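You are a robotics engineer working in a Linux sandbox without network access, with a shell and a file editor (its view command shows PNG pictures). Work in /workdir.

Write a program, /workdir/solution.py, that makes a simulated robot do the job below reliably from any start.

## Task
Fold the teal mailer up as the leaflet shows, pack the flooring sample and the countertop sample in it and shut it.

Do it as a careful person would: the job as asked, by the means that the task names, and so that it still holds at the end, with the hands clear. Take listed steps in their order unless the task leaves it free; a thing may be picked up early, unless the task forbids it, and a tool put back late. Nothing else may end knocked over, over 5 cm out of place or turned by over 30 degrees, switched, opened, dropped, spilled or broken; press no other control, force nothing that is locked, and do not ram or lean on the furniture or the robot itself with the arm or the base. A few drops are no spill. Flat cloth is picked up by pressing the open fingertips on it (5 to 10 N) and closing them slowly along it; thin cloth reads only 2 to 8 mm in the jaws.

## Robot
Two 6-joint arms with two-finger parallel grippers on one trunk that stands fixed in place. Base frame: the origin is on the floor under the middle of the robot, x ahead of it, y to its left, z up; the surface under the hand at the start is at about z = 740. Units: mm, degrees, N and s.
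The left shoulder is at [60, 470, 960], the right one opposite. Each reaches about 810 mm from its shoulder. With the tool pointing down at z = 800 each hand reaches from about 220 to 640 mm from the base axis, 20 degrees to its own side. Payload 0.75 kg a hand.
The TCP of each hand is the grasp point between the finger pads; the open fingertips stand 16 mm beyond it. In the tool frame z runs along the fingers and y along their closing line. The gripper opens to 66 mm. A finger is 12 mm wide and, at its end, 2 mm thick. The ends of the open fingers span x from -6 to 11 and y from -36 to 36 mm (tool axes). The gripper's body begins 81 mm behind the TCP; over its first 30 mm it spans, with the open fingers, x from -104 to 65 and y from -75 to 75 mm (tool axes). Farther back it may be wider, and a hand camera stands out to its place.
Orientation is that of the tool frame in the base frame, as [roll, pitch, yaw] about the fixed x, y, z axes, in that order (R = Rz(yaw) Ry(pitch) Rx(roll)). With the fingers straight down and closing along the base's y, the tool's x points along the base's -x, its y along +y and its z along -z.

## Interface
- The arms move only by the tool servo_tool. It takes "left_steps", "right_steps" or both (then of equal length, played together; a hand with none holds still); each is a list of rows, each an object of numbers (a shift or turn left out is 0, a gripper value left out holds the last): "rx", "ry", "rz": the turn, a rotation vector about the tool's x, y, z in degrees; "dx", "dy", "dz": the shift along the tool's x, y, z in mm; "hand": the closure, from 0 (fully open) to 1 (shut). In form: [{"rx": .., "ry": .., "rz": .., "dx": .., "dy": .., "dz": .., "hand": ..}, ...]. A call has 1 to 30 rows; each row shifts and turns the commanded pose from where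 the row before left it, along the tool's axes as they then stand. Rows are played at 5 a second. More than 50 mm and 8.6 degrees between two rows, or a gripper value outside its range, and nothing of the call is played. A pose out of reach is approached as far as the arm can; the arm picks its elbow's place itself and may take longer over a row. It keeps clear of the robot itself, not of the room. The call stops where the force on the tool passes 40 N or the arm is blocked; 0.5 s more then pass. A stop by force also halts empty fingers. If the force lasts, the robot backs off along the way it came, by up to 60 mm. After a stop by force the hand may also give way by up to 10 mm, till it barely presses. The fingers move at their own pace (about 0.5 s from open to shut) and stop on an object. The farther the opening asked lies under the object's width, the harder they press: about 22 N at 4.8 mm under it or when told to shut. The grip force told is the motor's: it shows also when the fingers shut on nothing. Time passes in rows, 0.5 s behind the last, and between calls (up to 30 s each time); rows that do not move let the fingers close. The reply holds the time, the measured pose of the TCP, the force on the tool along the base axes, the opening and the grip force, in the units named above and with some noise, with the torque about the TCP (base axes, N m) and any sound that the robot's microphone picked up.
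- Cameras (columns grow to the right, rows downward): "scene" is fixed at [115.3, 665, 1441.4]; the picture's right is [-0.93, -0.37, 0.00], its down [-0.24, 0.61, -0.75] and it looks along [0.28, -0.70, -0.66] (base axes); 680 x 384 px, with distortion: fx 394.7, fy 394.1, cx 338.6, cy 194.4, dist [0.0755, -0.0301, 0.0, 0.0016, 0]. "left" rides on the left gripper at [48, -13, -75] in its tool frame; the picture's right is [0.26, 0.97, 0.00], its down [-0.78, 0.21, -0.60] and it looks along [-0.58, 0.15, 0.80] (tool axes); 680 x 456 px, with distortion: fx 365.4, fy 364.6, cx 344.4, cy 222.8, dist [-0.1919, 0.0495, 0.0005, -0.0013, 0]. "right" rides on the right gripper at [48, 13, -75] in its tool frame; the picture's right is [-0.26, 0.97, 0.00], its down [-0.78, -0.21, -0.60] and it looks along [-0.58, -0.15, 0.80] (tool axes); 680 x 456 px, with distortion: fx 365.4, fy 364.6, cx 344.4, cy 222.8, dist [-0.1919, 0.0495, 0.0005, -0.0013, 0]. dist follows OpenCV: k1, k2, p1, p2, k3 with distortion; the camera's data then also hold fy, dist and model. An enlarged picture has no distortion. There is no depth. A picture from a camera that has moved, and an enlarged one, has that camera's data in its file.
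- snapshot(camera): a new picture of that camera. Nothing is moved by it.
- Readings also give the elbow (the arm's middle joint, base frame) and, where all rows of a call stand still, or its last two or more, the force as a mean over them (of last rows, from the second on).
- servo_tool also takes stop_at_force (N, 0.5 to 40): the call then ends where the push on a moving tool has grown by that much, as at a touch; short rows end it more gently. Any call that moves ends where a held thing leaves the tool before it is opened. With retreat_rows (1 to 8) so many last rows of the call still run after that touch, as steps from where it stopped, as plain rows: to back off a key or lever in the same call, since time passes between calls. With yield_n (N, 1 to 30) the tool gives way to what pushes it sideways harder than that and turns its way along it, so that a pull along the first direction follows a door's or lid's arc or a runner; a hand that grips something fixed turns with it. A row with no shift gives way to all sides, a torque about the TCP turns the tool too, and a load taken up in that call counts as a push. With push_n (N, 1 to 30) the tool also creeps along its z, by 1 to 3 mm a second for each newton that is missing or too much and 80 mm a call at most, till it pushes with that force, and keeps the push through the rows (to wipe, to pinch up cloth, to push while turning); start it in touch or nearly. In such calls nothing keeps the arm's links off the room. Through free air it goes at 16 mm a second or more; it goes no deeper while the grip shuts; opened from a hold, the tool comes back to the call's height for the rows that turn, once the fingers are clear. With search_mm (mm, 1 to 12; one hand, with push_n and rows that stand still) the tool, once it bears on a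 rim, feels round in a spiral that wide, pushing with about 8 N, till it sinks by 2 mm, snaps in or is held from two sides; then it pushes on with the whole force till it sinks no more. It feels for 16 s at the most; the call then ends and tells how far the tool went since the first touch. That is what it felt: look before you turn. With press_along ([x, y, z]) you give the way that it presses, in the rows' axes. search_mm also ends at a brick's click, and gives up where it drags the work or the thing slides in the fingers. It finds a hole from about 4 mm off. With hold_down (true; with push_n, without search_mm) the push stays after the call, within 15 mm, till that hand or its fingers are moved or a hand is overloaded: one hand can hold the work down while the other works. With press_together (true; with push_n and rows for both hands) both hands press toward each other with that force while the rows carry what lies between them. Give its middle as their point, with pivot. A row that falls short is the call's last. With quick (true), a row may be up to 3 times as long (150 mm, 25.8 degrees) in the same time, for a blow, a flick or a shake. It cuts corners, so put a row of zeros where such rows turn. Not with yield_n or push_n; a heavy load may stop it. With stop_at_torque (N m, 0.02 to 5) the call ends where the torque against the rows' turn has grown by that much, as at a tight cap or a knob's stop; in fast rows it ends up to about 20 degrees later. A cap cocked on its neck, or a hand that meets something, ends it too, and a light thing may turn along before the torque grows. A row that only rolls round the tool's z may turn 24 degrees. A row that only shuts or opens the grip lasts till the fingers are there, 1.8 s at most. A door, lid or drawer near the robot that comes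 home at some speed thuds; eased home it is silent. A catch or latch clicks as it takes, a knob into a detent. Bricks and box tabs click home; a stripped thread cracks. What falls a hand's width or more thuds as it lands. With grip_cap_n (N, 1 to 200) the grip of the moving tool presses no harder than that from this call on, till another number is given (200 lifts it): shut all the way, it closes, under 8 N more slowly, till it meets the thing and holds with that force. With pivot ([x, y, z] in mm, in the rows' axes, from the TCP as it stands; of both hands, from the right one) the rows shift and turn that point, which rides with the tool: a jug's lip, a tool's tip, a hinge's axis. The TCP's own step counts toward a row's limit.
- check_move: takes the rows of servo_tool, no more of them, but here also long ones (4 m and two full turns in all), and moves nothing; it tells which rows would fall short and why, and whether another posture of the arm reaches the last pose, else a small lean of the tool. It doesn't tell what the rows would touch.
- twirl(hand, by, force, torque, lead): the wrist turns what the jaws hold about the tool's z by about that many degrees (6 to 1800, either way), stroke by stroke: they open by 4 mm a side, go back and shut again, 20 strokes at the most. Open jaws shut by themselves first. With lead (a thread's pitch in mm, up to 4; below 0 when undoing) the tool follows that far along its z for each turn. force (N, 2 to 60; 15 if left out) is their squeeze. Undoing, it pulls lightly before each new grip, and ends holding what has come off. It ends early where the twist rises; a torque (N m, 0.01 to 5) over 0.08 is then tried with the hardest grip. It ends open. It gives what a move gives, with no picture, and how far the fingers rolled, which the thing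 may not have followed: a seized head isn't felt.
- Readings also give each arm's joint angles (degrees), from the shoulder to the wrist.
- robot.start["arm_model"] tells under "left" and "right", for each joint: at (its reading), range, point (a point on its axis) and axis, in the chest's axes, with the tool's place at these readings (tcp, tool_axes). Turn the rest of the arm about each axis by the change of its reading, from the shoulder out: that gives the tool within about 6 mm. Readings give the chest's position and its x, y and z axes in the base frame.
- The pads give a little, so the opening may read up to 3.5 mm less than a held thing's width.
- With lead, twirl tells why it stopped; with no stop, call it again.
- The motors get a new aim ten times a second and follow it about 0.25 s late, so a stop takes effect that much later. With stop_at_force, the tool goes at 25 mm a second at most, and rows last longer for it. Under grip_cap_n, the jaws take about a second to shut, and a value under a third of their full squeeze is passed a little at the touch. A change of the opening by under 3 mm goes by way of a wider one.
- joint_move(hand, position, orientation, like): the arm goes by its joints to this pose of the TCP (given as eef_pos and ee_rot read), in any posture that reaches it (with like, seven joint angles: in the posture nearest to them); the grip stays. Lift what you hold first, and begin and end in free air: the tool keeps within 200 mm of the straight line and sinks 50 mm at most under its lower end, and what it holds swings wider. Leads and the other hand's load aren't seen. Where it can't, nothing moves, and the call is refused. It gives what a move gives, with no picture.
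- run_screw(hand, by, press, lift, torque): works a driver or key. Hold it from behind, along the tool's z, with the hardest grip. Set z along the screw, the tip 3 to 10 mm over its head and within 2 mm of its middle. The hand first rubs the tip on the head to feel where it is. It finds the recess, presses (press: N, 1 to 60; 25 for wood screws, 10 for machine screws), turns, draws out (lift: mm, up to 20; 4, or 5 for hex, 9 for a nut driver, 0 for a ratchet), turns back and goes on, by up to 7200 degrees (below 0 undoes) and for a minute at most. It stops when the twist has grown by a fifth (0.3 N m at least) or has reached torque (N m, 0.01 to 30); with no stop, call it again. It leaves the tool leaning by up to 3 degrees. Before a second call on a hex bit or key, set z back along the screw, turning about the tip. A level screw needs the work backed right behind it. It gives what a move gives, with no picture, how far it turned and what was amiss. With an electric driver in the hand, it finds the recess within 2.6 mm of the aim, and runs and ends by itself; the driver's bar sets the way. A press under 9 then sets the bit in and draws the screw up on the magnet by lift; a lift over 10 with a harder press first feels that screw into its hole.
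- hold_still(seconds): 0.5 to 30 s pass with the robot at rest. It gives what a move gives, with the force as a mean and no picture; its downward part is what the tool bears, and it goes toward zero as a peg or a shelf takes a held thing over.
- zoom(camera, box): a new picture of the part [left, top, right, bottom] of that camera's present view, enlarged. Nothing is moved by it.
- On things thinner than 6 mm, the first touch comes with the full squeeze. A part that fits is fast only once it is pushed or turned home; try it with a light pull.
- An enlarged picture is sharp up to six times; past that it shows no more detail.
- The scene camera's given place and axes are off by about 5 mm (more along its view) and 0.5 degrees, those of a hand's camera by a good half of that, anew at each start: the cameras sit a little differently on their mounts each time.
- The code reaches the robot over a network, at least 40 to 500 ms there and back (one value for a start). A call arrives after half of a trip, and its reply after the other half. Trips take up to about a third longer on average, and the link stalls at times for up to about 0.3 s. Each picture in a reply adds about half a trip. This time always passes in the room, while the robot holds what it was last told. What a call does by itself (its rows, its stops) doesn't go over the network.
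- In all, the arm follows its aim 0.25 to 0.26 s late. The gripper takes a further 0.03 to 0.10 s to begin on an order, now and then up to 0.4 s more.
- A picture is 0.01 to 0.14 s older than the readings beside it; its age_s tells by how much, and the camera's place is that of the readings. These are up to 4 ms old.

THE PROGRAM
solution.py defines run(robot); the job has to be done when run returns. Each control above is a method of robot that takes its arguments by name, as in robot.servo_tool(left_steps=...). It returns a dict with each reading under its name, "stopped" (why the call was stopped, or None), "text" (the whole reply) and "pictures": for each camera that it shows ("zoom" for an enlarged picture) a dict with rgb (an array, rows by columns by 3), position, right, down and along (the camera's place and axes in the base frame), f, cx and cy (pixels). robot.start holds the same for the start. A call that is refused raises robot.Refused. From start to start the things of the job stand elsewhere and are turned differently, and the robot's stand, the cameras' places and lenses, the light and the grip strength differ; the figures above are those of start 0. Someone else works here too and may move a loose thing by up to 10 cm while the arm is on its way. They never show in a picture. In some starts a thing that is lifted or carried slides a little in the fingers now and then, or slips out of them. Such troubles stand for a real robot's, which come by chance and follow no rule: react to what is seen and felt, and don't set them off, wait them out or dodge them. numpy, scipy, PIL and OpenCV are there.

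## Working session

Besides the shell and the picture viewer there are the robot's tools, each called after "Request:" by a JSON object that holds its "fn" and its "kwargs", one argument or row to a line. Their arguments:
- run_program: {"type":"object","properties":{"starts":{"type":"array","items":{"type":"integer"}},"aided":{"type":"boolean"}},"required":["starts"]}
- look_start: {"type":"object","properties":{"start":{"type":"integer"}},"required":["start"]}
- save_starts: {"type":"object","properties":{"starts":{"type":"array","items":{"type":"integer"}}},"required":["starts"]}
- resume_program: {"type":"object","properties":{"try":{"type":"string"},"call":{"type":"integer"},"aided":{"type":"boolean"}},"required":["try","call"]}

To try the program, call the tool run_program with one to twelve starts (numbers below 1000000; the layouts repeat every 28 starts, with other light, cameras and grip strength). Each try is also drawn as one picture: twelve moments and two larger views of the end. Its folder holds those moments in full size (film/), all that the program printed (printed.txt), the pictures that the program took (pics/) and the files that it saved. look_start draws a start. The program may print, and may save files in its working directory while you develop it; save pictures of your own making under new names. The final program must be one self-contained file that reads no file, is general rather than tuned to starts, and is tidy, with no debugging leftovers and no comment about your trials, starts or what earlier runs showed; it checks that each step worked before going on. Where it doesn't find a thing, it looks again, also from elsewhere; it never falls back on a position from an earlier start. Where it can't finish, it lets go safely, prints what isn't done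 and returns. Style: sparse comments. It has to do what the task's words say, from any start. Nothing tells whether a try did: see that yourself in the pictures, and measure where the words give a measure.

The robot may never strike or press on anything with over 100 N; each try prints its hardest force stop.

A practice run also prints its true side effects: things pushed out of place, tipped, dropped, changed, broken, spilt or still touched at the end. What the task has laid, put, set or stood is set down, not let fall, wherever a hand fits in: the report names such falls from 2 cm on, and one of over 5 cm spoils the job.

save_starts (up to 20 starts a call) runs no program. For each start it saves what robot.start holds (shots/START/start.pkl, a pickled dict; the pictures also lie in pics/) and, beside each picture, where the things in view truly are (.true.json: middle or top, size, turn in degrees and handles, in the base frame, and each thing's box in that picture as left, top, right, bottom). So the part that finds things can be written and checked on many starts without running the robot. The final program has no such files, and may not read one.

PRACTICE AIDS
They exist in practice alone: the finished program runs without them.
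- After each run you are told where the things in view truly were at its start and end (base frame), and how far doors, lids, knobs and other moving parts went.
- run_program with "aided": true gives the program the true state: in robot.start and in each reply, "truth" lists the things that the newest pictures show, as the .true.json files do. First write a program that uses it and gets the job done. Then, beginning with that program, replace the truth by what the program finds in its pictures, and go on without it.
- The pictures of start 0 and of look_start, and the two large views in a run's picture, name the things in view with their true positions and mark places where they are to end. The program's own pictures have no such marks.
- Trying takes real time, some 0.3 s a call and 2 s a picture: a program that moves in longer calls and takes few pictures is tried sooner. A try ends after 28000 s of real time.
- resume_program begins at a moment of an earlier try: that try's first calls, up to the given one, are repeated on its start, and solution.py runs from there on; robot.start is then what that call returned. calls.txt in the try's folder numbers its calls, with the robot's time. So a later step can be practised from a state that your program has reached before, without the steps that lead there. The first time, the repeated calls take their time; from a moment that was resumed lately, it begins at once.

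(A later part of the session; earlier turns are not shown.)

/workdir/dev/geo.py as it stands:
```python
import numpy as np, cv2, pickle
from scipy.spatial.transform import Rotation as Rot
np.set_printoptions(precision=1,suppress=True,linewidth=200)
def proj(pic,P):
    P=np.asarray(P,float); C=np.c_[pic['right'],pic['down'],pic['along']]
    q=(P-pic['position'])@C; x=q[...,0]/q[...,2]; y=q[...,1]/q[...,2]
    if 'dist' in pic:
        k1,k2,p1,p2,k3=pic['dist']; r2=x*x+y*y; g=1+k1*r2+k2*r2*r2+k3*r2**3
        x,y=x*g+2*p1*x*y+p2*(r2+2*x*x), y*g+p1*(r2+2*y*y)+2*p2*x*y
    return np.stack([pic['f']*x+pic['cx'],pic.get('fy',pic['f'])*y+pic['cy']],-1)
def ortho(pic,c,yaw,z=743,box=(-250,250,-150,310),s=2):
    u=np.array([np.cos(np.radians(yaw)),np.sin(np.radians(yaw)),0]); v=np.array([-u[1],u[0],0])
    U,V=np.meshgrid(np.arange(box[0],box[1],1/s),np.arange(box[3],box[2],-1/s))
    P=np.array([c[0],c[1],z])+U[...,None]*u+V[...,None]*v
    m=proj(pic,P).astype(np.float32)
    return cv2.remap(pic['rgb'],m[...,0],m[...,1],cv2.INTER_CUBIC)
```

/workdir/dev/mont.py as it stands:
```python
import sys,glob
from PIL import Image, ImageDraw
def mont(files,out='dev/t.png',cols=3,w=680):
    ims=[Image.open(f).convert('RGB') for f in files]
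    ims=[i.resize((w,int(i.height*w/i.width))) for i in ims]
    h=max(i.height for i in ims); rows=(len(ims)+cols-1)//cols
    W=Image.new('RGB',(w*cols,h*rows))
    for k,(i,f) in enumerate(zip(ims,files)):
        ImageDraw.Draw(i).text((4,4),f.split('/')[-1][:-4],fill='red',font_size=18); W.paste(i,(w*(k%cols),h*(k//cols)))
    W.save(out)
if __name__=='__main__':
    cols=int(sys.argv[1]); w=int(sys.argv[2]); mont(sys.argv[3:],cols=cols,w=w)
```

View /workdir/dev/t.png

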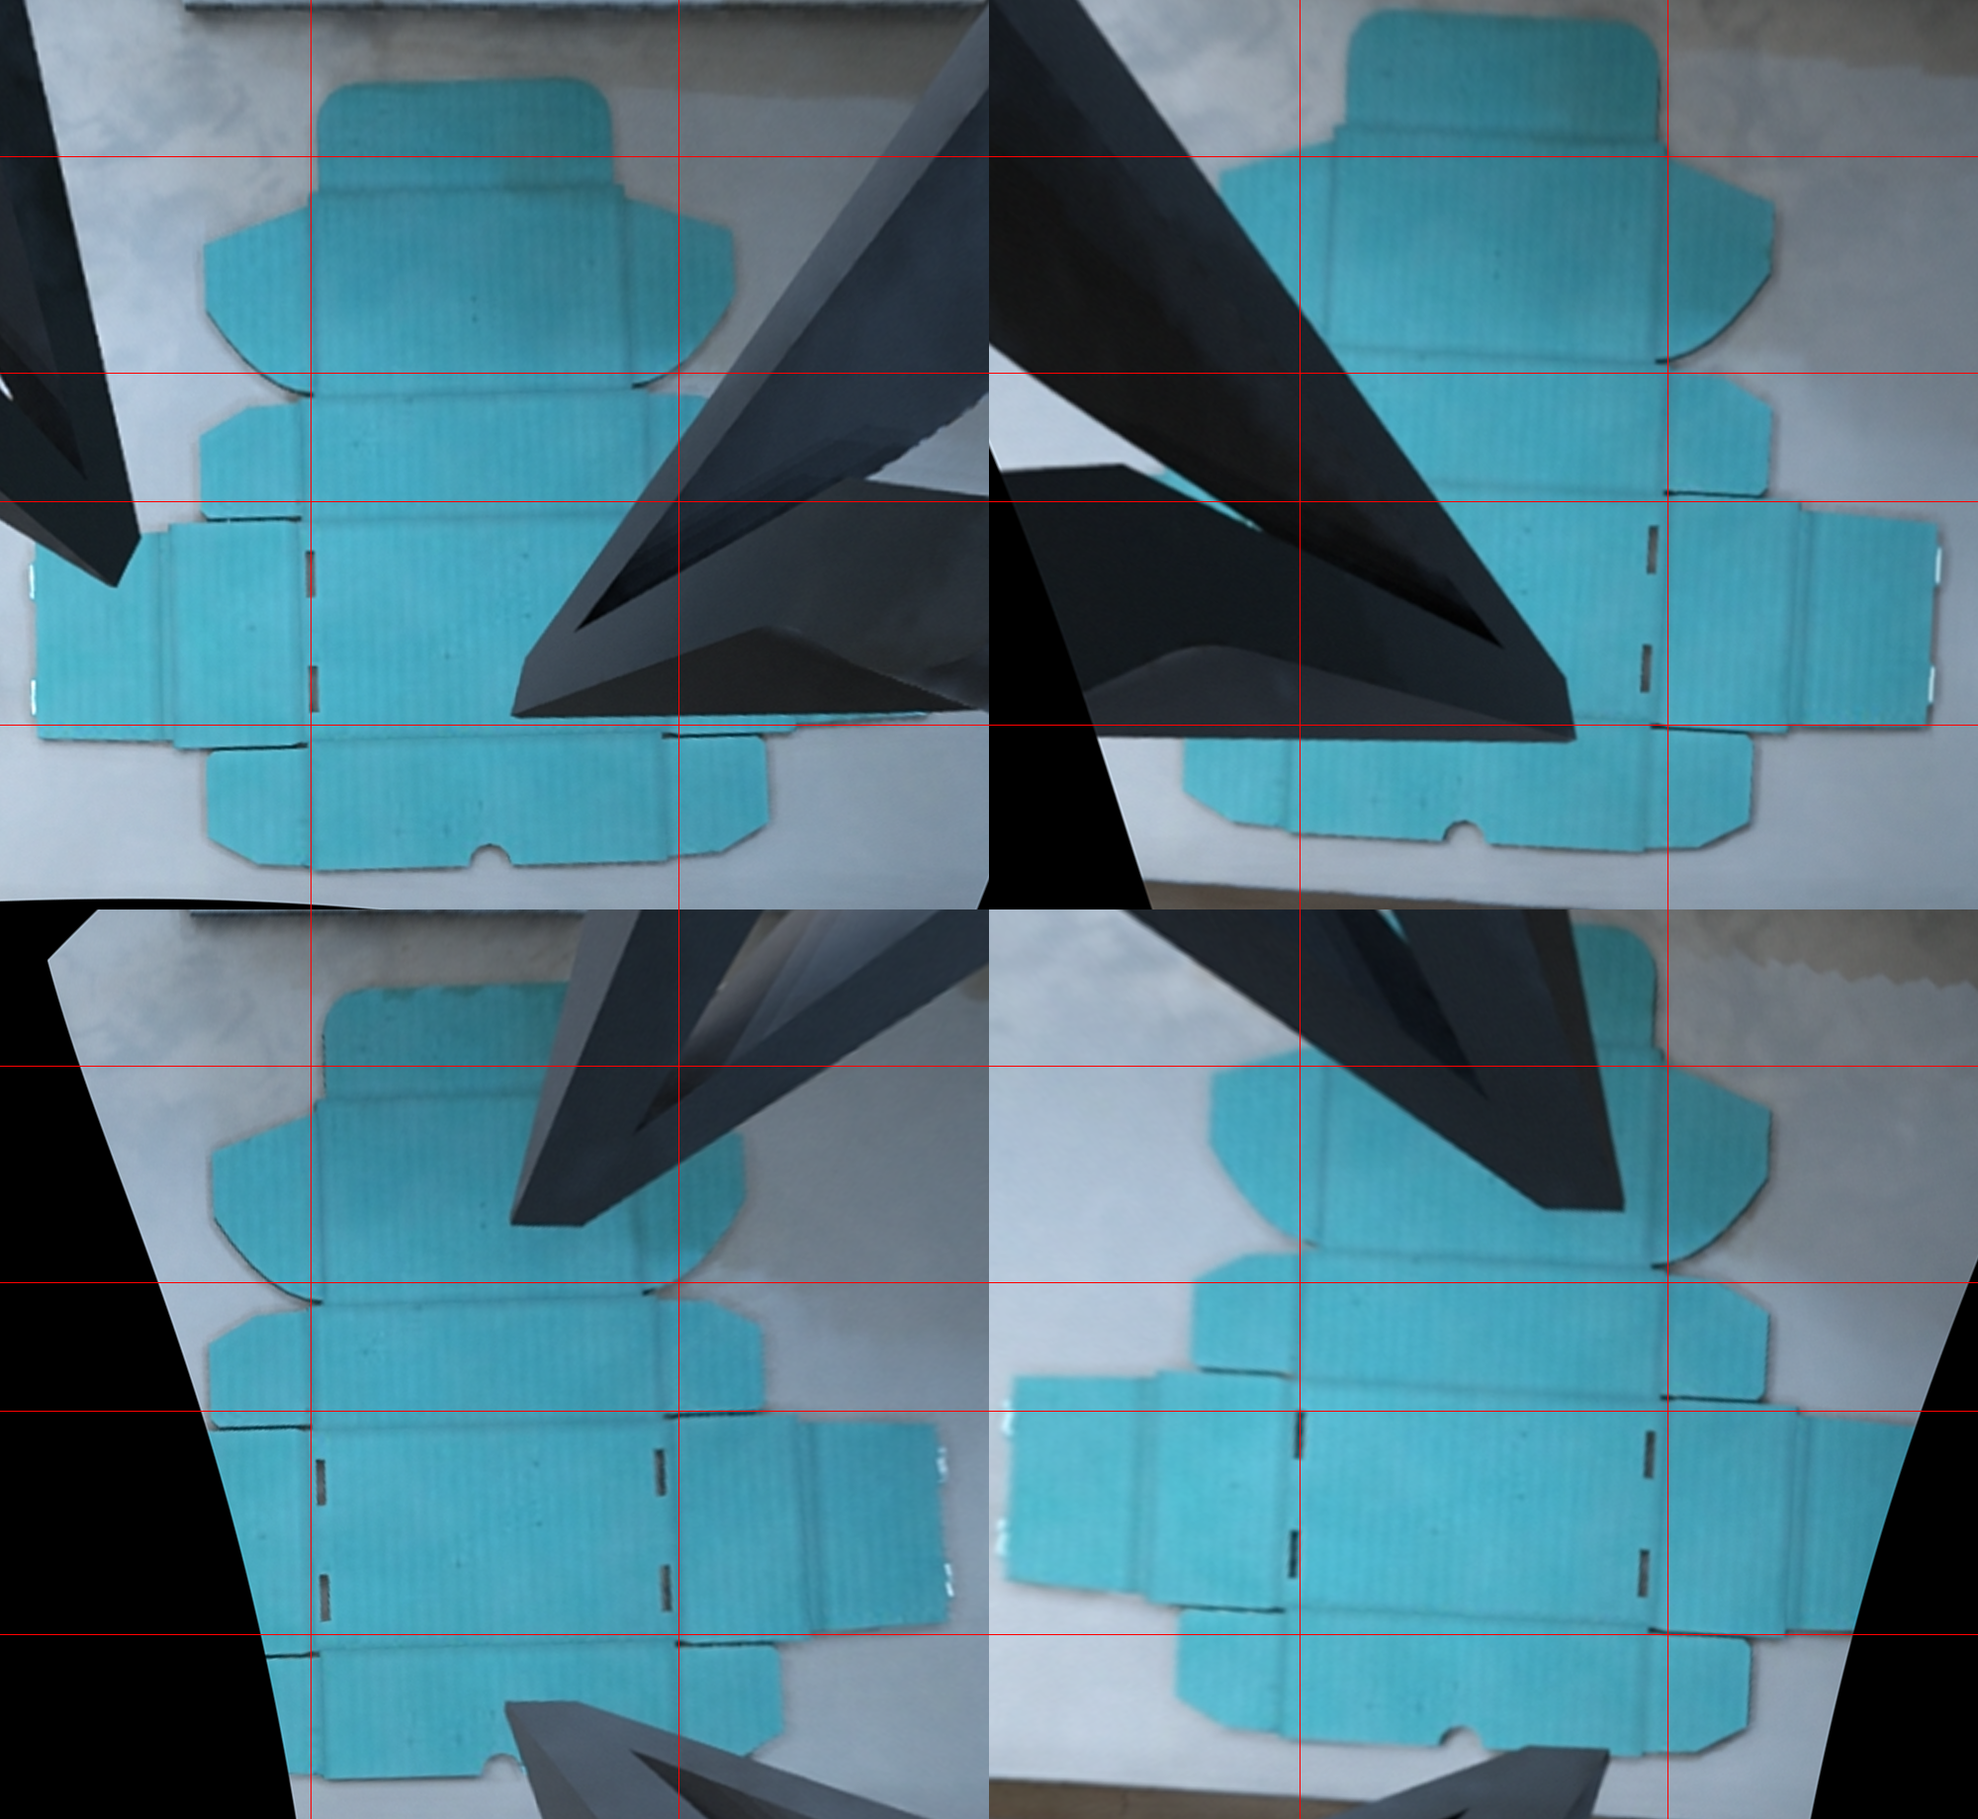

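```bash
cd /workdir; cat > dev/a2.py <<'E'
import json,numpy as np,collections
np.set_printoptions(precision=1,suppress=True,linewidth=200)
acc=collections.defaultdict(list); others=collections.defaultdict(list)
for s in range(28):
    th={}
    for c in ['scene','left','right']:
        for t in json.load(open(f'shots/{s}/pics/000_{c}.true.json'))['things']: th.setdefault(t['name'],t)
    m=th['teal mailer']; a=np.radians(m['yaw']); R=np.array([[np.cos(a),np.sin(a),0],[-np.sin(a),np.cos(a),0],[0,0,1]]); c=np.array(m['centre'])*[1,1,0]
    for n,t in th.items():
        if 'pivot' in t:
            acc[n].append(np.r_[R@(t['pivot']-c),R@(t['centre']-c),R@t['axis']])
for n,v in sorted(acc.items()): print(n,len(v),np.mean(v,0),np.std(v,0)[:2])
E
python3 dev/a2.py
```

```text
teal mailer back wall 27 [  0.1  56.6 741.    0.1  89.3 741.    1.   -0.    0. ] [0.5 0.4]
teal mailer front wall 17 [  0.2 -56.6 741.    0.1 -88.6 741.   -1.    0.    0. ] [0.6 0.5]
teal mailer left back ear 26 [ -89.7   89.9  741.  -114.9   87.8  741.     0.     1.     0. ] [0.6 0.6]
teal mailer left front ear 21 [ -89.9  -89.8  741.  -115.   -87.7  741.     0.     1.     0. ] [0.7 0.6]
teal mailer left inner wall 26 [-165.1    0.1  741.  -197.1    0.2  741.     0.     1.     0. ] [0.3 1. ]
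teal mailer left lid wing 13 [ -81.6  174.9  741.  -105.8  176.7  741.     0.     1.     0. ] [0.8 0.7]
teal mailer left outer wall 27 [ -93.3   -0.   741.  -125.9    0.   741.     0.     1.     0. ] [0.4 0.7]
teal mailer left wall top 28 [-158.3    0.2  741.  -161.8    0.2  741.     0.     1.     0. ] [0.4 1. ]
teal mailer lid 13 [  0.3 121.7 741.    0.6 176.7 741.    1.   -0.    0. ] [0.8 0.4]
teal mailer right back ear 22 [ 90.1  89.7 741.  115.   87.6 741.   -0.   -1.    0. ] [0.5 0.6]
teal mailer right front ear 16 [ 89.9 -89.9 741.  115.  -87.8 741.   -0.   -1.    0. ] [0.7 0.5]
teal mailer right inner wall 26 [165.   -0.  741.  197.1  -0.  741.   -0.   -1.    0. ] [0.2 0.7]
teal mailer right lid wing 17 [ 82.  174.8 741.  106.  176.6 741.   -0.   -1.    0. ] [0.8 0.4]
teal mailer right outer wall 26 [ 93.4  -0.1 741.  126.   -0.1 741.   -0.   -1.    0. ] [0.5 0.5]
teal mailer right wall top 26 [158.4  -0.1 741.  161.9  -0.1 741.   -0.   -1.    0. ] [0.4 0.7]
teal mailer tuck flap 5 [  0.9 230.9 741.    1.2 260.2 741.    1.   -0.    0. ] [0.8 0.3]
```

```bash
cd /workdir
python3 - <<'E'
from PIL import Image, ImageDraw
W=Image.new('RGB',(2040,1368))
for k,f in enumerate(['004_left','006_left','057_right','054_right']):
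    im=Image.open(f'/workdir/runs/004_start4/pics/{f}.png').convert('RGB').point(lambda v:255*(v/255)**0.6).resize((1020,684),Image.BICUBIC)
    d=ImageDraw.Draw(im)
    for x in range(0,680,50): d.line([(x*1.5,0),(x*1.5,8)],fill='red'); d.text((x*1.5,8),str(x),fill='red')
    for y in range(0,456,50): d.line([(0,y*1.5),(8,y*1.5)],fill='red'); d.text((8,y*1.5),str(y),fill='red')
    W.paste(im,(1020*(k%2),684*(k//2)))
W.resize((1904,1277)).save('/workdir/dev/t.png')
E
```

```text
(no output)
```

View /workdir/dev/t.png

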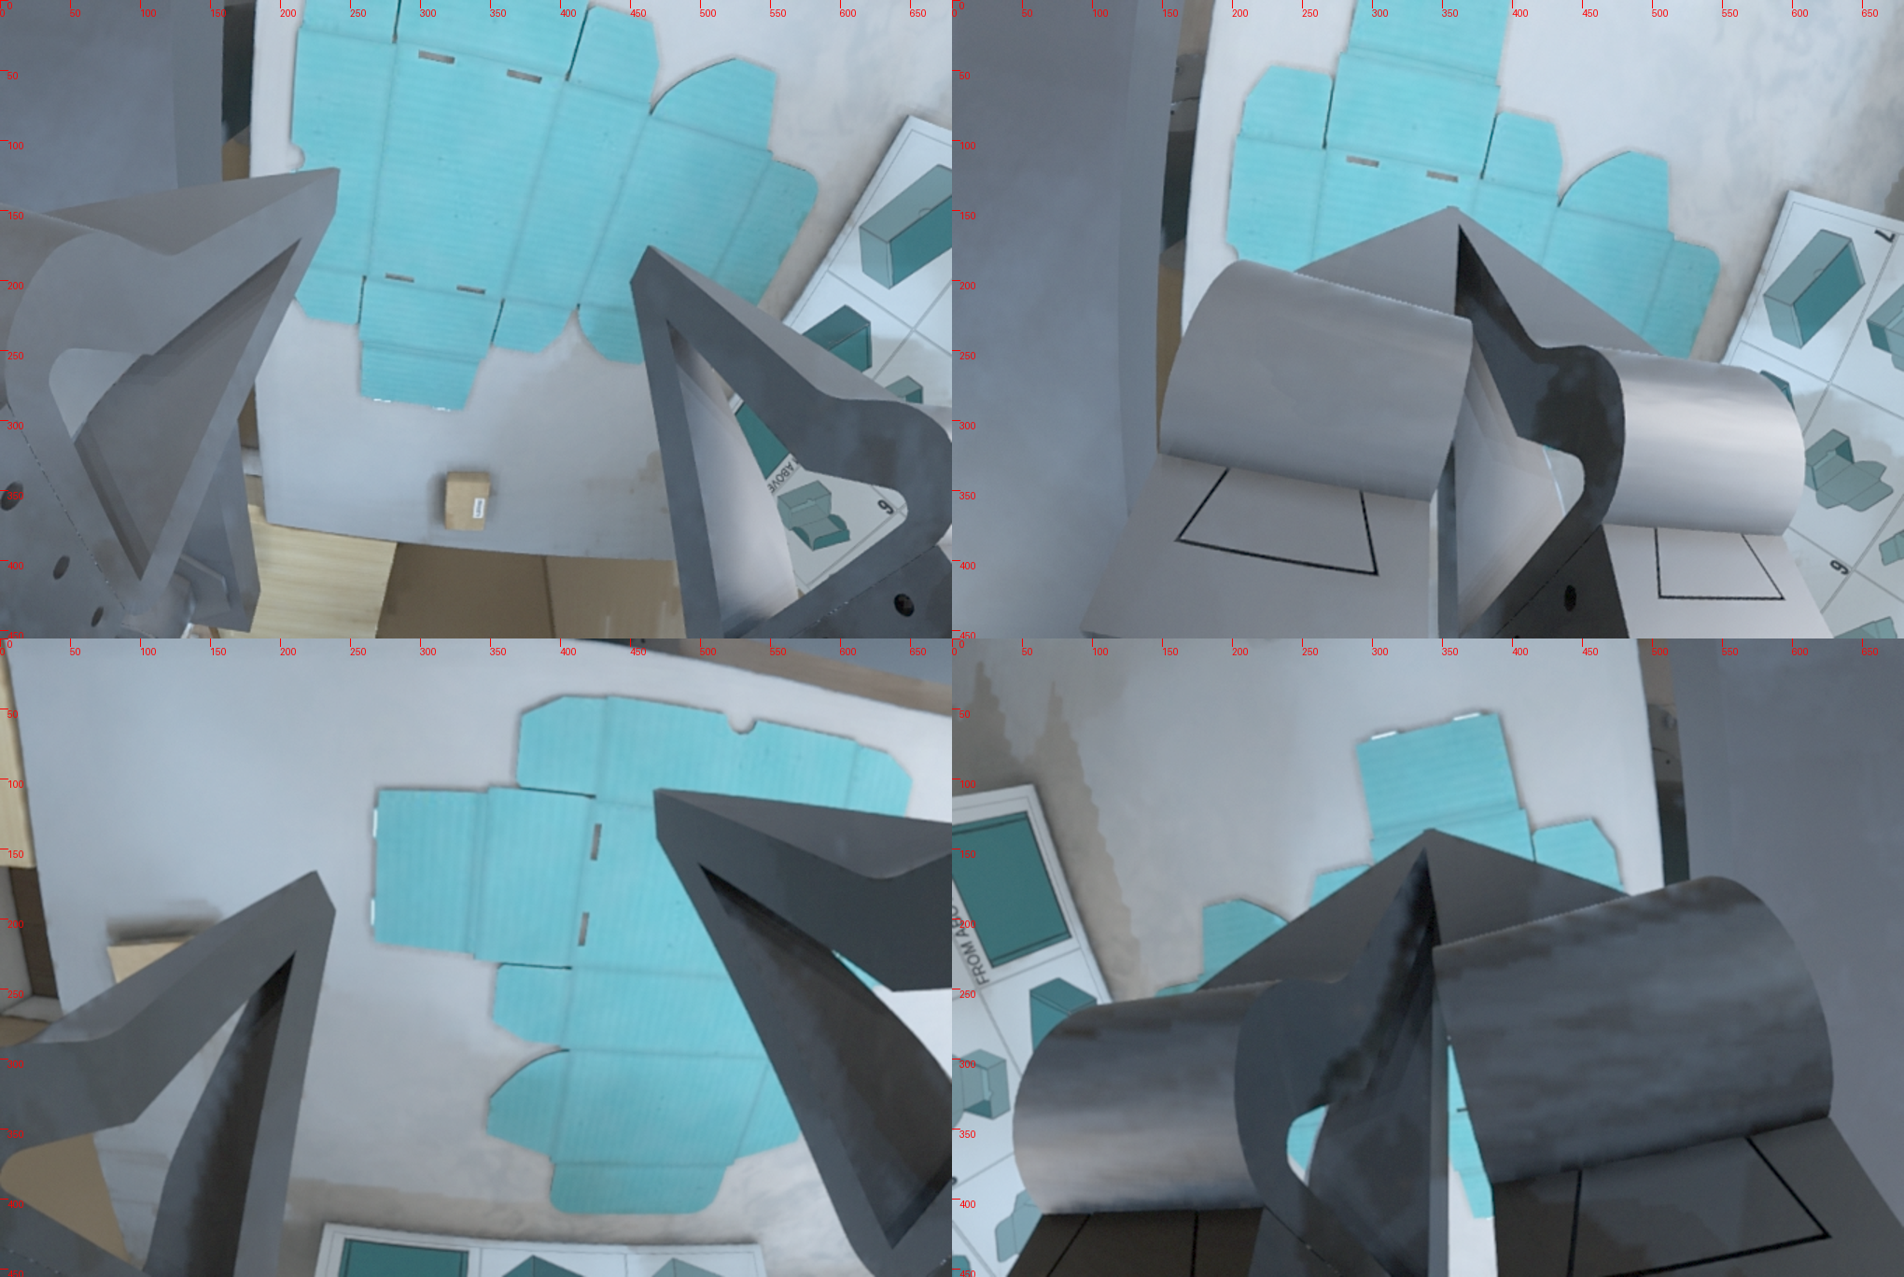

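```bash
cd /workdir; cat >> dev/geo.py <<'E'
from scipy.ndimage import map_coordinates
from scipy.optimize import least_squares
HALF=[(10.5,-120.6),(90,-120.6),(90,-118.5),(117,-118),(140,-104),(140,-61),None,(143,-56.6),(158.3,-56.6),(158.3,-53),(226,-53),(226,-43),None,(226,-17),(226,17),None,(226,43),(226,53),(158.3,53),(158.3,56.6),(143,56.6),None,(140,61),(140,104),(117,118),(100,118.3),None,(100,130),(115,143),(130,165),(130,201),(81.8,223),(81.8,231),(78,231),(78,269.5),(76.5,277),(72,283.6),(65.6,288),(58,289.5),(0,289.5)]
def samples(step=4):
    P=[];N=[]
    for a,b in zip(HALF,HALF[1:]):
        if a is None or b is None: continue
        a=np.array(a,float);b=np.array(b,float);L=np.linalg.norm(b-a)
        if L<7: continue
        t=(b-a)/L;n=np.array([t[1],-t[0]]);k=max(1,int((L-3)/step))
        for s in (np.arange(k)+.5)/k*(L-3)+1.5:
            for m in (1,-1): P.append((a+t*s)*[m,1]);N.append(n*[m,1])
    return np.array(P),np.array(N)
def tealness(rgb):
    f=rgb.astype(np.float32)+6
    return np.log(f[...,1]/f[...,0])
def camfix(pic,x):
    R=Rot.from_rotvec(np.radians(x[3:6])).as_matrix()
    q=dict(pic); q['position']=pic['position']+x[:3]
    C=np.c_[pic['right'],pic['down'],pic['along']]; u,_,vt=np.linalg.svd(C); C=R@u@vt
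    q['right'],q['down'],q['along']=C.T
    return q
def fitcam(pic,c,yaw,x=None,ztop=742.6):
    P,N=samples(); a=np.radians(yaw); M=np.array([[np.cos(a),np.sin(a),0],[-np.sin(a),np.cos(a),0]])
    W=P@M+[c[0],c[1],ztop]; Nw=N@M
    T=cv2.GaussianBlur(tealness(pic['rgb']),(0,0),.8); V=cv2.GaussianBlur(pic['rgb'].astype(np.float32).mean(2),(0,0),.8)
    h,w=T.shape; x=np.zeros(6) if x is None else x
    for rad in (45,35,25,15,10,6,4,3,3):
        q=camfix(pic,x); p=proj(q,W); t=proj(q,W+np.cross([0,0,1],Nw))-p; t/=np.linalg.norm(t,axis=1)[:,None]
        n=np.c_[t[:,1],-t[:,0]]; n*=np.sign(((proj(q,W+Nw)-p)*n).sum(1))[:,None]
        s=np.arange(-rad-4,rad+4.1,.5); S=p[:,None]+n[:,None]*s[None,:,None]
        t=map_coordinates(T,[S[...,1],S[...,0]],order=1,cval=np.nan); v=map_coordinates(V,[S[...,1],S[...,0]],order=1,cval=np.nan)
        g=t[:,6:-10]-t[:,10:-6]; ok=(t[:,:-16]>.5)&(t[:,16:]<.35)&(v[:,16:]>.85*v[:,:-16])
        g=np.where(ok,np.nan_to_num(g),0); k=g.argmax(1); good=g.max(1)>.12
        E=(p+n*s[8:-8][k][:,None])[good]; n=n[good]; Wg=W[good]
        f=lambda x: np.r_[((proj(camfix(pic,x),Wg)-E)*n).sum(1),x[:3]/(8 if rad<12 else 1),x[3:]/5]
        r=least_squares(f,x,loss='cauchy',f_scale=max(.7,rad/5)); x=r.x
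    return x,good.sum(),np.median(np.abs(r.fun[:-6]))
E
cat > dev/a3.py <<'E'
from geo import *
from PIL import Image
L=[l for l in pickle.load(open('runs/004_start4/log.pkl','rb')) if l[0]=='pic']
ims=[]
for l in L:
    pic=l[3]; h=l[2]; x,n,res=fitcam(pic,(339,38),-88.8)
    p=np.array(l[4][h+'_eef_pos']); R=Rot.from_euler('xyz',l[4][h+'_ee_rot'],degrees=True).as_matrix()
    D=Rot.from_rotvec(np.radians(x[3:])).as_matrix(); tcp=pic['position']+x[:3]+D@(p-pic['position'])
    print(h,l[1],n,round(res,2),'cam',x,'tcp err',tcp-p,'rot in tool',R.T@x[3:],'q',np.array(l[4][h+'_joint angles'])[[0,1,3,4,5,6]])
    ims.append(ortho(camfix(pic,x),(339,38),-88.8,z=742.6,s=4))
A=np.array(ims).astype(float); T=np.array([tealness(i) for i in ims]); V=A.mean(3)
ok=(V>105)
out=(A*ok[...,None]).sum(0)/np.maximum(ok.sum(0),1)[...,None]
out=out.astype(np.uint8).copy(); Image.fromarray(out).save('dev/blank.png')
for a,b in zip(HALF,HALF[1:]):
    if a and b:
        for m in (1,-1): cv2.line(out,(int((a[0]*m+250)*4),int((310-a[1])*4)),(int((b[0]*m+250)*4),int((310-b[1])*4)),(255,0,0),1)
Image.fromarray(out[:,900:]).save('dev/t.png')
E
python3 dev/a3.py
```

```text
left 0 196 0.5 cam [-2.6 -2.9  2.5  0.6 -2.1 -1.4] tcp err [-1.  -2.5  2.5] rot in tool [-2.1  0.6  1.4] q [ 51.6  15.9  76.7  -0.4  88.8 -38.1]
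left 1 142 0.48 cam [-1.  -7.6  5.4  0.6 -1.3 -1.2] tcp err [ 0.5 -6.9  5.5] rot in tool [-1.6  0.6  0.8] q [ 55.9  24.3  62.9 -10.  106.1 -35.9]
left 2 253 0.51 cam [ -6.1 -10.2  -1.    0.8  -2.4  -1.3] tcp err [-2.5 -9.7  0.2] rot in tool [-1.8 -2.   1. ] q [49.9 22.1 74.6 12.3 95.7 32. ]
left 3 162 0.52 cam [-3.7 -7.5  0.9  0.6 -2.  -2.3] tcp err [-1.9 -8.4  2.2] rot in tool [-1.9 -1.   2.2] q [55.5 20.  96.  -0.5 65.3 10.9]
left 5 63 0.41 cam [-1.8 -5.4  2.7  0.9 -1.4 -2.2] tcp err [-1.4 -6.3  3.4] rot in tool [-0.9  0.1  2.6] q [ 44.7  17.5 123.2  63.5  26.8 -10.6]
left 6 205 0.8 cam [-1.5 -5.9  5.6  0.9 -1.4 -2.5] tcp err [-1.7 -5.4  5.2] rot in tool [-1.4  0.9  2.5] q [ 44.7  18.8 111.5  -0.3  49.3 -44.8]
left 7 132 0.54 cam [ -2.6 -12.6   7.8   2.5  -1.9  -2.2] tcp err [-1.7 -9.8  6.3] rot in tool [-2.   2.5  2.1] q [ 44.8   9.8 104.7  -0.3  66.5 -44.9]
right 0 245 0.52 cam [16.6  6.4 -0.4 -1.3  1.8  3.3] tcp err [11.4  5.4 -1.8] rot in tool [-1.9  1.3 -3.3] q [ 51.4  14.   76.7   0.   88.9 -38.3]
right 1 141 0.53 cam [19.7  4.4 -1.6 -1.1  3.1  3.1] tcp err [13.8  3.3 -2.6] rot in tool [-2.1  1.1 -3.8] q [ 55.7  24.3  62.5  -9.5 106.4 -36.1]
right 2 237 0.48 cam [ 5.2  1.3 -3.3 -0.9  0.2  3.4] tcp err [ 4.8  1.4 -3.4] rot in tool [ 1.7  0.7 -3. ] q [49.7 21.9 74.8 12.6 95.5 32. ]
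right 3 234 0.55 cam [ 8.4  0.2 -2.4 -1.6  0.3  3.1] tcp err [ 6.8  0.4 -3.2] rot in tool [ 1.   1.3 -3.1] q [55.6 19.8 96.1 -0.1 65.2 11. ]
right 5 73 0.5 cam [  3.7   1.2 -27.3   1.4  -4.5   3. ] tcp err [  7.1   5.4 -22.5] rot in tool [-1.4 -1.9 -5. ] q [ 44.7  17.6 123.2  64.2  27.2 -11.1]
right 6 218 0.52 cam [ 9.2  2.7  0.8 -1.1  0.9  3.2] tcp err [ 5.4  1.9 -0.3] rot in tool [-0.9  1.1 -3.2] q [ 44.8  18.9 111.4   0.7  49.4 -45.5]
right 7 72 0.52 cam [-6.2  4.9  0.3 -1.3 -2.3  3. ] tcp err [-5.6  3.8 -0.3] rot in tool [ 2.4  1.4 -3. ] q [ 44.9  10.5 104.2   0.1  67.2 -44.8]
```

View /workdir/dev/t.png

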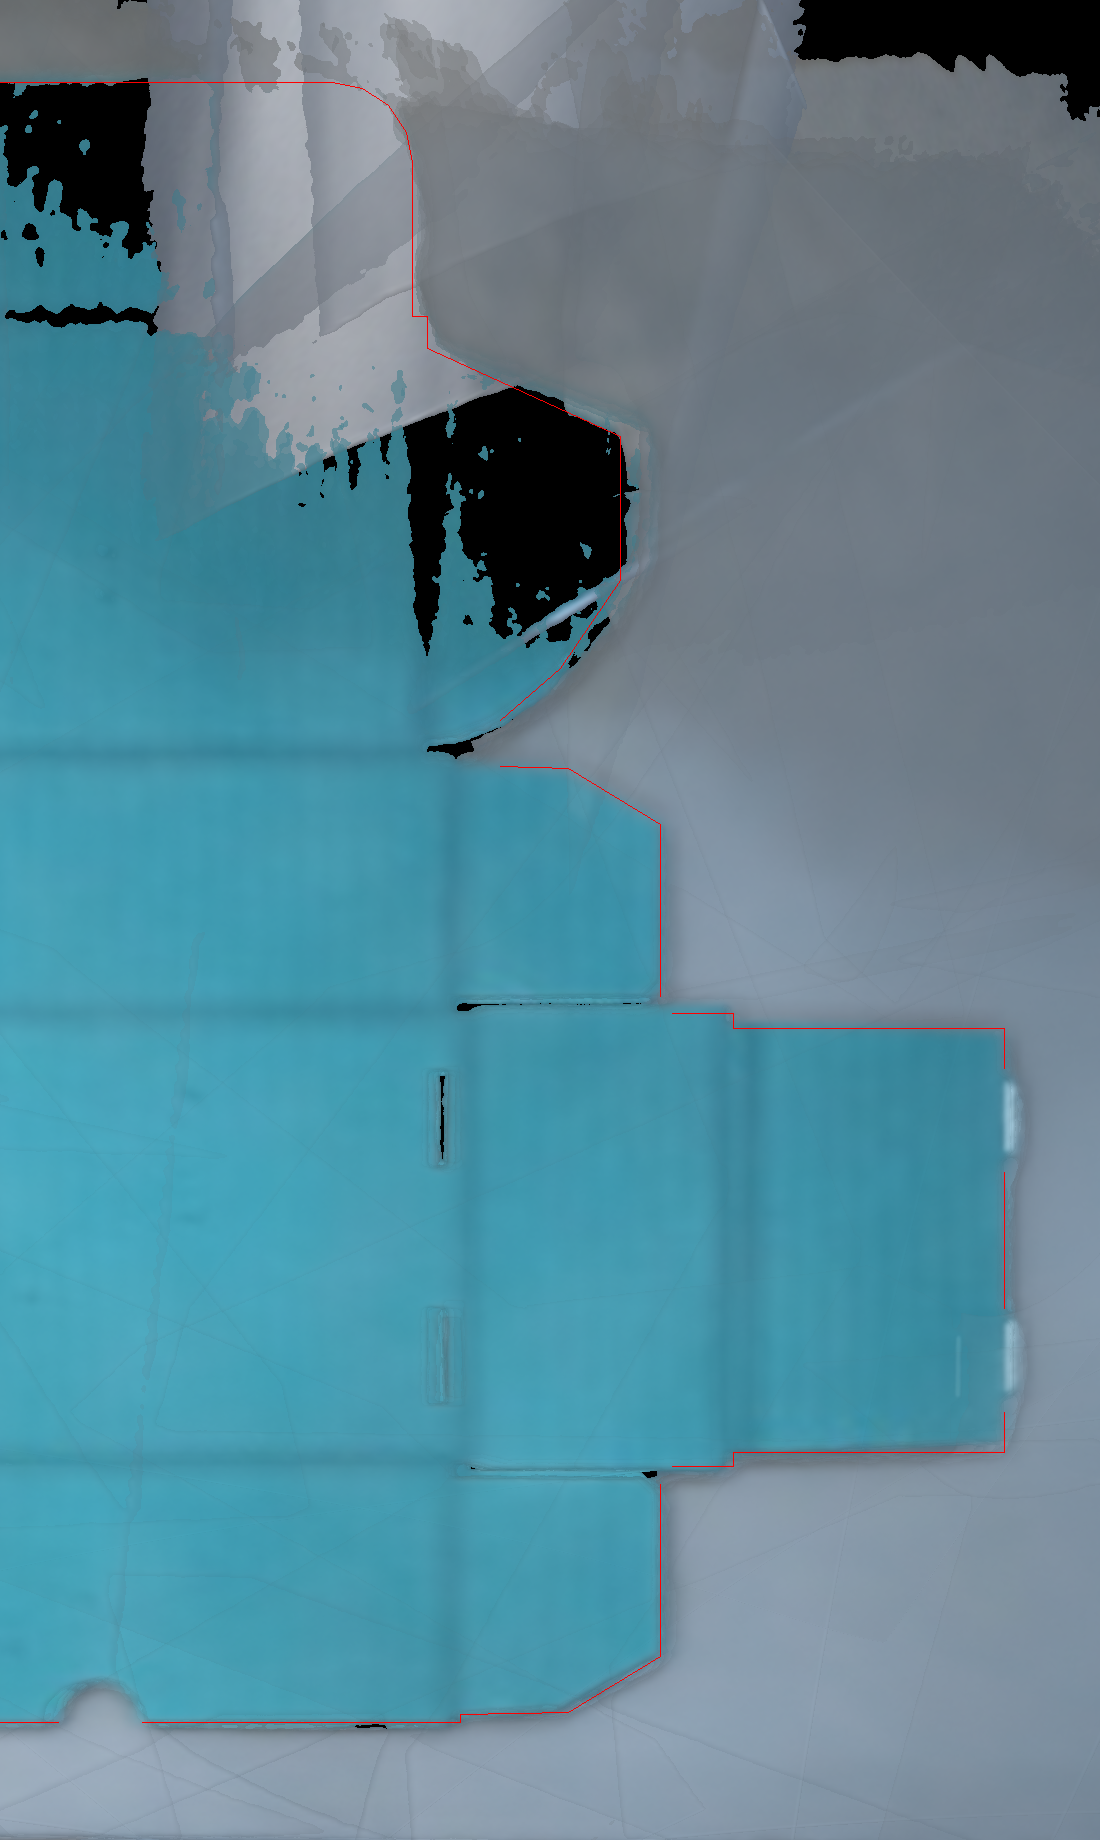

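```bash
cd /workdir; python3 - <<'E'
import re
s=open('dev/geo.py').read()
s=s.replace("    return x,good.sum(),np.median(np.abs(r.fun[:-6]))","    fitcam.last=(Wg,E,n,np.nonzero(good)[0],r.fun[:-6])\n    return x,good.sum(),np.median(np.abs(r.fun[:-6]))")
s=re.sub(r"HALF=.*\n","HALF=[(10.5,-121.3),(90,-121.3),(90,-119),(117,-119),(140,-105),(140,-61),None,(143,-58),(158.3,-58),(158.3,-53.5),(226,-53.5),(226,-43),None,(226,-17),(226,17),None,(226,43),(226,53.5),(158.3,53.5),(158.3,58),(143,58),None,(140,61),(140,105),(117,119),(100,119),None,(100,129),(111,137.5),(122,150),(131.5,165),(131.5,202),(81.8,224),(81.8,231),(78,231),(78,269.5),(76.5,277),(72,283.6),(65.6,288),(58,289.5),(0,289.5)]\n",s,count=1)
open('dev/geo.py','w').write(s)
E
cat >> dev/geo.py <<'E'
def fk(side,q):
    """q degrees (6). returns tcp, R, joint points, joint axes"""
    sg=1 if side=='left' else -1
    q=np.radians(q); Rz=lambda a:Rot.from_rotvec([0,0,a]).as_matrix(); Ry=lambda a:Rot.from_rotvec([0,a,0]).as_matrix(); Rx=lambda a:Rot.from_rotvec([a,0,0]).as_matrix()
    p=np.array([60,470*sg,960.]); P=[];A=[]
    R=Rz(-sg*q[0]); P.append(p);A.append(np.array([0,0,-sg*1.]))
    P.append(p);A.append(R[:,1]); R=R@Ry(q[1]); p=p+R@[59.55,0,300]
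    P.append(p);A.append(R[:,1]); R=R@Ry(q[2]-np.pi/2); p=p+R@[300,0,0]
    P.append(p);A.append(-sg*R[:,0]); R=R@Rx(-sg*q[3])
    P.append(p);A.append(R[:,1]); R=R@Ry(q[4])
    P.append(p);A.append(-sg*R[:,0]); R=R@Rx(-sg*q[5]); p=p+R@[199.8,0,0]
    return p,R@np.array([[0,0,1],[0,1,0],[-1,0,0.]]),np.array(P),np.array(A)
E
cat > dev/a4.py <<'E'
from geo import *
L=[l for l in pickle.load(open('runs/004_start4/log.pkl','rb')) if l[0]=='pic']
CAM={'left':(np.array([48,-13,-75.]),),'right':()}
for l in L[:3]+L[7:10]:
    h=l[2];q=np.array(l[4][h+'_joint angles'])[[0,1,3,4,5,6]]; p,R,_,_=fk(h,q)
    p0=np.array(l[4][h+'_eef_pos']); R0=Rot.from_euler('xyz',l[4][h+'_ee_rot'],degrees=True).as_matrix()
    pic=l[3]
    print(h,p-p0,np.degrees(Rot.from_matrix(R@R0.T).as_rotvec()),R0.T@(pic['position']-p0),(R0.T@np.c_[pic['right'],pic['down'],pic['along']]).T.round(4).tolist())
res={}
D={}
for l in L:
    if (l[2],l[1]) in (('right',5),('right',7)): continue
    x,n,r=fitcam(l[3],(339,38),-88.8); D[(l[2],l[1])]=(l,)+fitcam.last
    W,E,nn,idx,fun=fitcam.last
    P,N=samples(); a=np.radians(-88.8); M=np.array([[np.cos(a),np.sin(a),0],[-np.sin(a),np.cos(a),0]])
    q=camfix(l[3],x); sc=((proj(q,W+N[idx]@M)-proj(q,W))*nn).sum(1)
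    for i,f,s in zip(idx,fun,sc): res.setdefault(tuple(np.round(np.abs(N[i])*[1,np.sign(N[i][1])],2))+(int(abs(P[i][0])//40*40),int(P[i][1]//60*60)),[]).append(-f/s)
for k,v in res.items(): print([float(a) for a in k],len(v),round(float(np.median(v)),1),end=' | ')
pickle.dump(D,open('dev/D4.pkl','wb'))
E
python3 dev/a4.py
```

```text
left [ 0.4  0.2 -0.2] [ 0.1 -0.  -0. ] [ 47.7 -13.2 -74.7] [[0.2555, 0.9668, -0.0005], [-0.7759, 0.2046, -0.5967], [-0.5768, 0.1528, 0.8024]]
left [-0.1  0.2 -0.5] [ 0.1  0.  -0.1] [ 47.8 -13.4 -74.6] [[0.2557, 0.9667, -0.0003], [-0.7758, 0.2049, -0.5968], [-0.5769, 0.1529, 0.8024]]
left [-0.   0.2 -0.3] [0.  0.1 0. ] [ 48.5 -13.3 -74.4] [[0.2559, 0.9668, 0.0008], [-0.7762, 0.206, -0.5958], [-0.5762, 0.1518, 0.8031]]
right [ 0.  -0.1 -0.5] [-0.1 -0.   0.1] [ 47.2  13.4 -74.8] [[-0.2559, 0.9667, 0.0001], [-0.7762, -0.2054, -0.5961], [-0.5763, -0.1526, 0.803]]
right [ 0.1  0.1 -0. ] [-0.1  0.   0. ] [ 46.9  12.9 -75.1] [[-0.2572, 0.9664, -0.0007], [-0.7763, -0.207, -0.5953], [-0.5754, -0.1527, 0.8035]]
right [-0.1 -0.2 -0.6] [-0.   0.1  0. ] [ 48.1  13.7 -74.6] [[-0.2592, 0.9658, 0.0003], [-0.7752, -0.2079, -0.5965], [-0.5761, -0.1548, 0.8026]]
[0.0, -1.0, 0.0, -180.0] 86 -0.0 | [0.0, -1.0, 40.0, -180.0] 118 0.0 | [0.0, -1.0, 80.0, -180.0] 28 -0.0 | [0.0, -1.0, 80.0, -120.0] 81 -0.4 | [0.52, -0.85, 120.0, -120.0] 65 -1.3 | [1.0, 0.0, 120.0, -120.0] 148 0.1 | [0.0, -1.0, 120.0, -60.0] 48 0.0 | [0.0, -1.0, 160.0, -60.0] 143 -0.1 | [0.0, -1.0, 200.0, -60.0] 60 -1.9 | [1.0, 0.0, 200.0, -60.0] 35 0.0 | [1.0, 0.0, 200.0, 0.0] 50 0.0 | [0.0, 1.0, 200.0, 0.0] 81 -1.4 | [0.0, 1.0, 160.0, 0.0] 156 -0.0 | [0.0, 1.0, 120.0, 0.0] 53 0.3 | [1.0, 0.0, 120.0, 60.0] 177 0.4 | [0.52, 0.85, 120.0, 60.0] 81 -1.1 | [0.0, 1.0, 80.0, 60.0] 43 -1.1 | [0.61, -0.79, 80.0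, 120.0] 28 -0.1 | [0.75, -0.66, 80.0, 120.0] 48 0.4 | [0.84, -0.54, 120.0, 120.0] 51 1.0 | [1.0, 0.0, 120.0, 120.0] 46 3.3 | [1.0, 0.0, 120.0, 180.0] 74 3.4 | [0.4, 0.91, 120.0, 180.0] 47 2.9 | [0.4, 0.91, 80.0, 180.0] 142 1.3 | [1.0, 0.0, 80.0, 180.0] 15 -0.0 | [1.0, 0.0, 40.0, 180.0] 29 -1.2 | [1.0, 0.0, 40.0, 240.0] 86 -1.2 | [0.98, 0.2, 40.0, 240.0] 13 -2.4 | [0.83, 0.56, 40.0, 240.0] 14 -2.4 | [0.57, 0.82, 40.0, 240.0] 14 -1.5 | [0.19, 0.98, 40.0, 240.0] 14 -1.0 | [0.0, 1.0, 40.0, 240.0] 56 -0.0 | [0.0, 1.0, 0.0, 240.0] 127 -0.0 | 
```

```bash
cd /workdir; python3 - <<'E'
import re
s=open('dev/geo.py').read()
s=re.sub(r"HALF=.*\n","HALF=[(10.5,-121.6),(90,-121.6),(90,-119),(114.5,-118.8),(140.2,-103.5),(140.2,-61),None,(143,-58),(158.3,-58),(158.3,-53.8),(226,-51.2),(226,-43),None,(226,-17),(226,17),None,(226,43),(226,51.2),(158.3,53.8),(158.3,58),(143,58),None,(140.2,61),(140.2,103.5),(114.5,118.5),(100,118.5),None,(100,129),(111,137.3),(122.5,149.5),(135,168),(135,204),(81.8,225),(81.8,231),(77,231),(77,268),(74.5,277),(70.3,283),(64.6,287.4),(56,290),(0,290)]\n",s,count=1)
open('dev/geo.py','w').write(s)
E
python3 dev/a4.py | tail -1
cat > dev/a5.py <<'E'
from geo import *
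D=pickle.load(open('dev/D4.pkl','rb'))
def campose(h,l,x,flex=True):
    pic=l[3]; q=np.array(l[4][h+'_joint angles'])[[0,1,3,4,5,6]]
    p0,R0,P,A=fk(h,q)
    g=np.array([0,0,-1.])
    masses=[(P[1]*.5+P[2]*.5,.8,1),(P[2]*.5+P[3]*.5,.75,2),(P[3]*.55+p0*.45,.9,4)]
    tau=np.array([sum(m*9.81e-3*A[j]@np.cross(c-P[j],g) for c,m,k in masses if j<=k) for j in range(6)])
    p1,R1,_,_=fk(h,q+x[:6]+x[12:18]*tau)
    C=np.c_[pic['right'],pic['down'],pic['along']]; u,_,vt=np.linalg.svd(C); C=u@vt
    o=dict(pic); o['position']=p1+R1@(R0.T@(pic['position']-p0)+x[6:9])+x[18:21]
    o['right'],o['down'],o['along']=(R1@Rot.from_rotvec(np.radians(x[9:12])).as_matrix()@R0.T@C).T
    return o,p1+x[18:21]-p0,tau
for h in ('left','right'):
  for name,sig in (('off',[3]*6+[3]*3+[.3]*3+[1e-4]*6+[1e-3]*3),('flex',[3]*6+[3]*3+[.3]*3+[1]*6+[1e-3]*3),('flex+base',[3]*6+[3]*3+[.3]*3+[1]*6+[3]*3)):
    ks=[k for k in D if k[0]==h]; sig=np.array(sig)
    def f(x,sep=False):
        r=[((proj(campose(h,D[k][0],x)[0],D[k][1])-D[k][2])*D[k][3]).sum(1) for k in ks]
        return r if sep else np.r_[np.concatenate(r)*.3,x/sig]
    r=least_squares(f,np.zeros(21),loss='soft_l1',f_scale=1,x_scale=sig)
    print(h,name,r.x.round(2),[round(float(np.median(np.abs(a))),1) for a in f(r.x,True)])
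    print('   ',[campose(h,D[k][0],r.x)[1] for k in ks])
E
python3 dev/a5.py
```

```text
[0.0, -1.0, 0.0, -180.0] 87 -0.2 | [0.0, -1.0, 40.0, -180.0] 118 -0.0 | [0.0, -1.0, 80.0, -180.0] 28 -0.5 | [0.01, -1.0, 80.0, -120.0] 68 -0.4 | [0.51, -0.86, 120.0, -120.0] 64 0.0 | [1.0, 0.0, 120.0, -120.0] 135 0.4 | [0.0, -1.0, 120.0, -60.0] 47 0.0 | [0.04, -1.0, 160.0, -60.0] 143 0.1 | [0.04, -1.0, 200.0, -60.0] 62 -0.2 | [1.0, 0.0, 200.0, -60.0] 37 0.0 | [1.0, 0.0, 200.0, 0.0] 50 0.0 | [0.04, 1.0, 200.0, 0.0] 81 -0.0 | [0.04, 1.0, 160.0, 0.0] 156 -0.0 | [0.0, 1.0, 120.0, 0.0] 53 -0.0 | [1.0, 0.0, 120.0, 60.0] 159 0.6 | [0.5, 0.86, 120.0, 60.0] 79 -0.0 | [0.5, 0.86, 80.0, 60.0] 15 -0.3 | [0.0, 1.0, 80.0, 60.0] 28 -0.6 | [0.6, -0.8, 80.0, 120.0] 28 0.0 | [0.73, -0.69, 80.0, 120.0] 48 0.1 | [0.83, -0.56, 120.0, 120.0] 68 0.5 | [1.0, 0.0, 120.0, 120.0] 51 1.6 | [1.0, 0.0, 120.0, 180.0] 84 1.5 | [0.37, 0.93, 120.0, 180.0] 66 0.7 | [0.37, 0.93, 80.0, 180.0] 140 -0.0 | [1.0, 0.0, 40.0, 180.0] 29 -0.6 | [1.0, 0.0, 40.0, 240.0] 87 -0.6 | [0.96, 0.27, 40.0, 240.0] 14 -0.5 | [0.82, 0.57, 40.0, 240.0] 14 -0.3 | [0.61, 0.79, 40.0, 240.0] 14 -0.1 | [0.29, 0.96, 40.0, 240.0] 14 -0.1 | [0.0, 1.0, 40.0, 240.0] 56 -0.5 | [0.0, 1.0, 0.0, 240.0] 128 -0.1 | [0.51, -0.86, 80.0, -120.0] 12 -0.6 | left off [ 1.1  0.4 -0.6 -1.9 -0.6 -0.2 -0.4 -4.  -4.1  0.   0.3  0.  -0.   0.   0.  -0.  -0.   0.  -0.  -0.   0. ] [1.1, 0.7, 0.8, 0.5, 1.2, 0.5, 0.5]
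    [array([ 1.8, -4.9,  0.6]), array([ 1.3, -5.3,  0.8]), array([ 1.2, -4. , -1.6]), array([ 1.3, -5.7,  0.3]), array([-2.7, -4.4, -1.6]), array([ 2.4, -5.7,  0.2]), array([ 3.1, -4.8,  0.6])]
left flex [ 1.1  0.5 -0.8 -1.9 -0.6 -0.2 -0.2 -4.2 -4.5  0.   0.2  0.  -0.  -0.   0.  -0.1 -0.2 -0.  -0.  -0.   0. ] [1.1, 0.7, 0.8, 0.5, 1.2, 0.6, 0.5]
    [array([ 2. , -5.1,  0.1]), array([ 1.5, -5.4,  0.3]), array([ 1.3, -4.1, -2.1]), array([ 1.5, -5.8, -0.2]), array([-2.5, -4.6, -2. ]), array([ 2.6, -5.9, -0.2]), array([ 3.3, -4.9,  0.2])]
left flex+base [ -0.2   1.2  -1.7  -2.1  -0.6  -1.4   0.8  -1.6  -4.1   0.1   0.1   0.   -0.   -0.    0.1  -0.1   0.5   0.  -10.7  -5.7   2.4] [0.6, 0.5, 0.6, 0.4, 0.7, 0.5, 0.4]
    [array([ 0.7, -6.2,  0.2]), array([ 0.2, -6.8,  0.3]), array([ 0.5, -6. , -2.2]), array([ 0.2, -7.6,  0.1]), array([-3.3, -6.6, -1.5]), array([-0. , -6.9,  0.3]), array([ 0.6, -5.9,  0.8])]
right off [-0.4  1.1 -1.1  0.   1.4 -3.7 -3.6 -3.1 -0.6  0.2 -0.2 -0.   0.   0.   0.  -0.   0.   0.   0.  -0.   0. ] [0.9, 0.6, 0.5, 0.5, 0.6]
    [array([ 2.6, -1.6, -2.7]), array([ 2.2, -1.8, -2.5]), array([ 2.6, -1.7, -2.3]), array([ 2.5, -1.7, -3.1]), array([ 1.9, -1.9, -3.1])]
right flex [-0.4  1.4 -1.7  0.   1.5 -3.7 -3.2 -2.6 -0.6  0.3 -0.4 -0.   0.  -0.   0.2 -0.7  0.4  0.   0.  -0.   0. ] [0.5, 0.4, 0.5, 0.5, 0.6]
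    [array([ 2.7, -1.8, -3.7]), array([ 2.7, -1.8, -3.2]), array([ 2.6, -1.4, -3. ]), array([ 2.6, -1.8, -3.8]), array([ 2.3, -1.7, -3.6])]
right flex+base [-0.1  1.3 -1.2  0.1  1.3 -3.4 -3.5 -2.   0.8  0.3 -0.3 -0.  -0.  -0.   0.1 -0.4  0.3  0.   3.5 -1.   1.7] [0.5, 0.3, 0.5, 0.5, 0.6]
    [array([ 3.4, -1.8, -2.2]), array([ 3.4, -1.8, -1.5]), array([ 3.3, -1.7, -1.3]), array([ 3.1, -2.3, -2.1]), array([ 3. , -2. , -1.8])]
```

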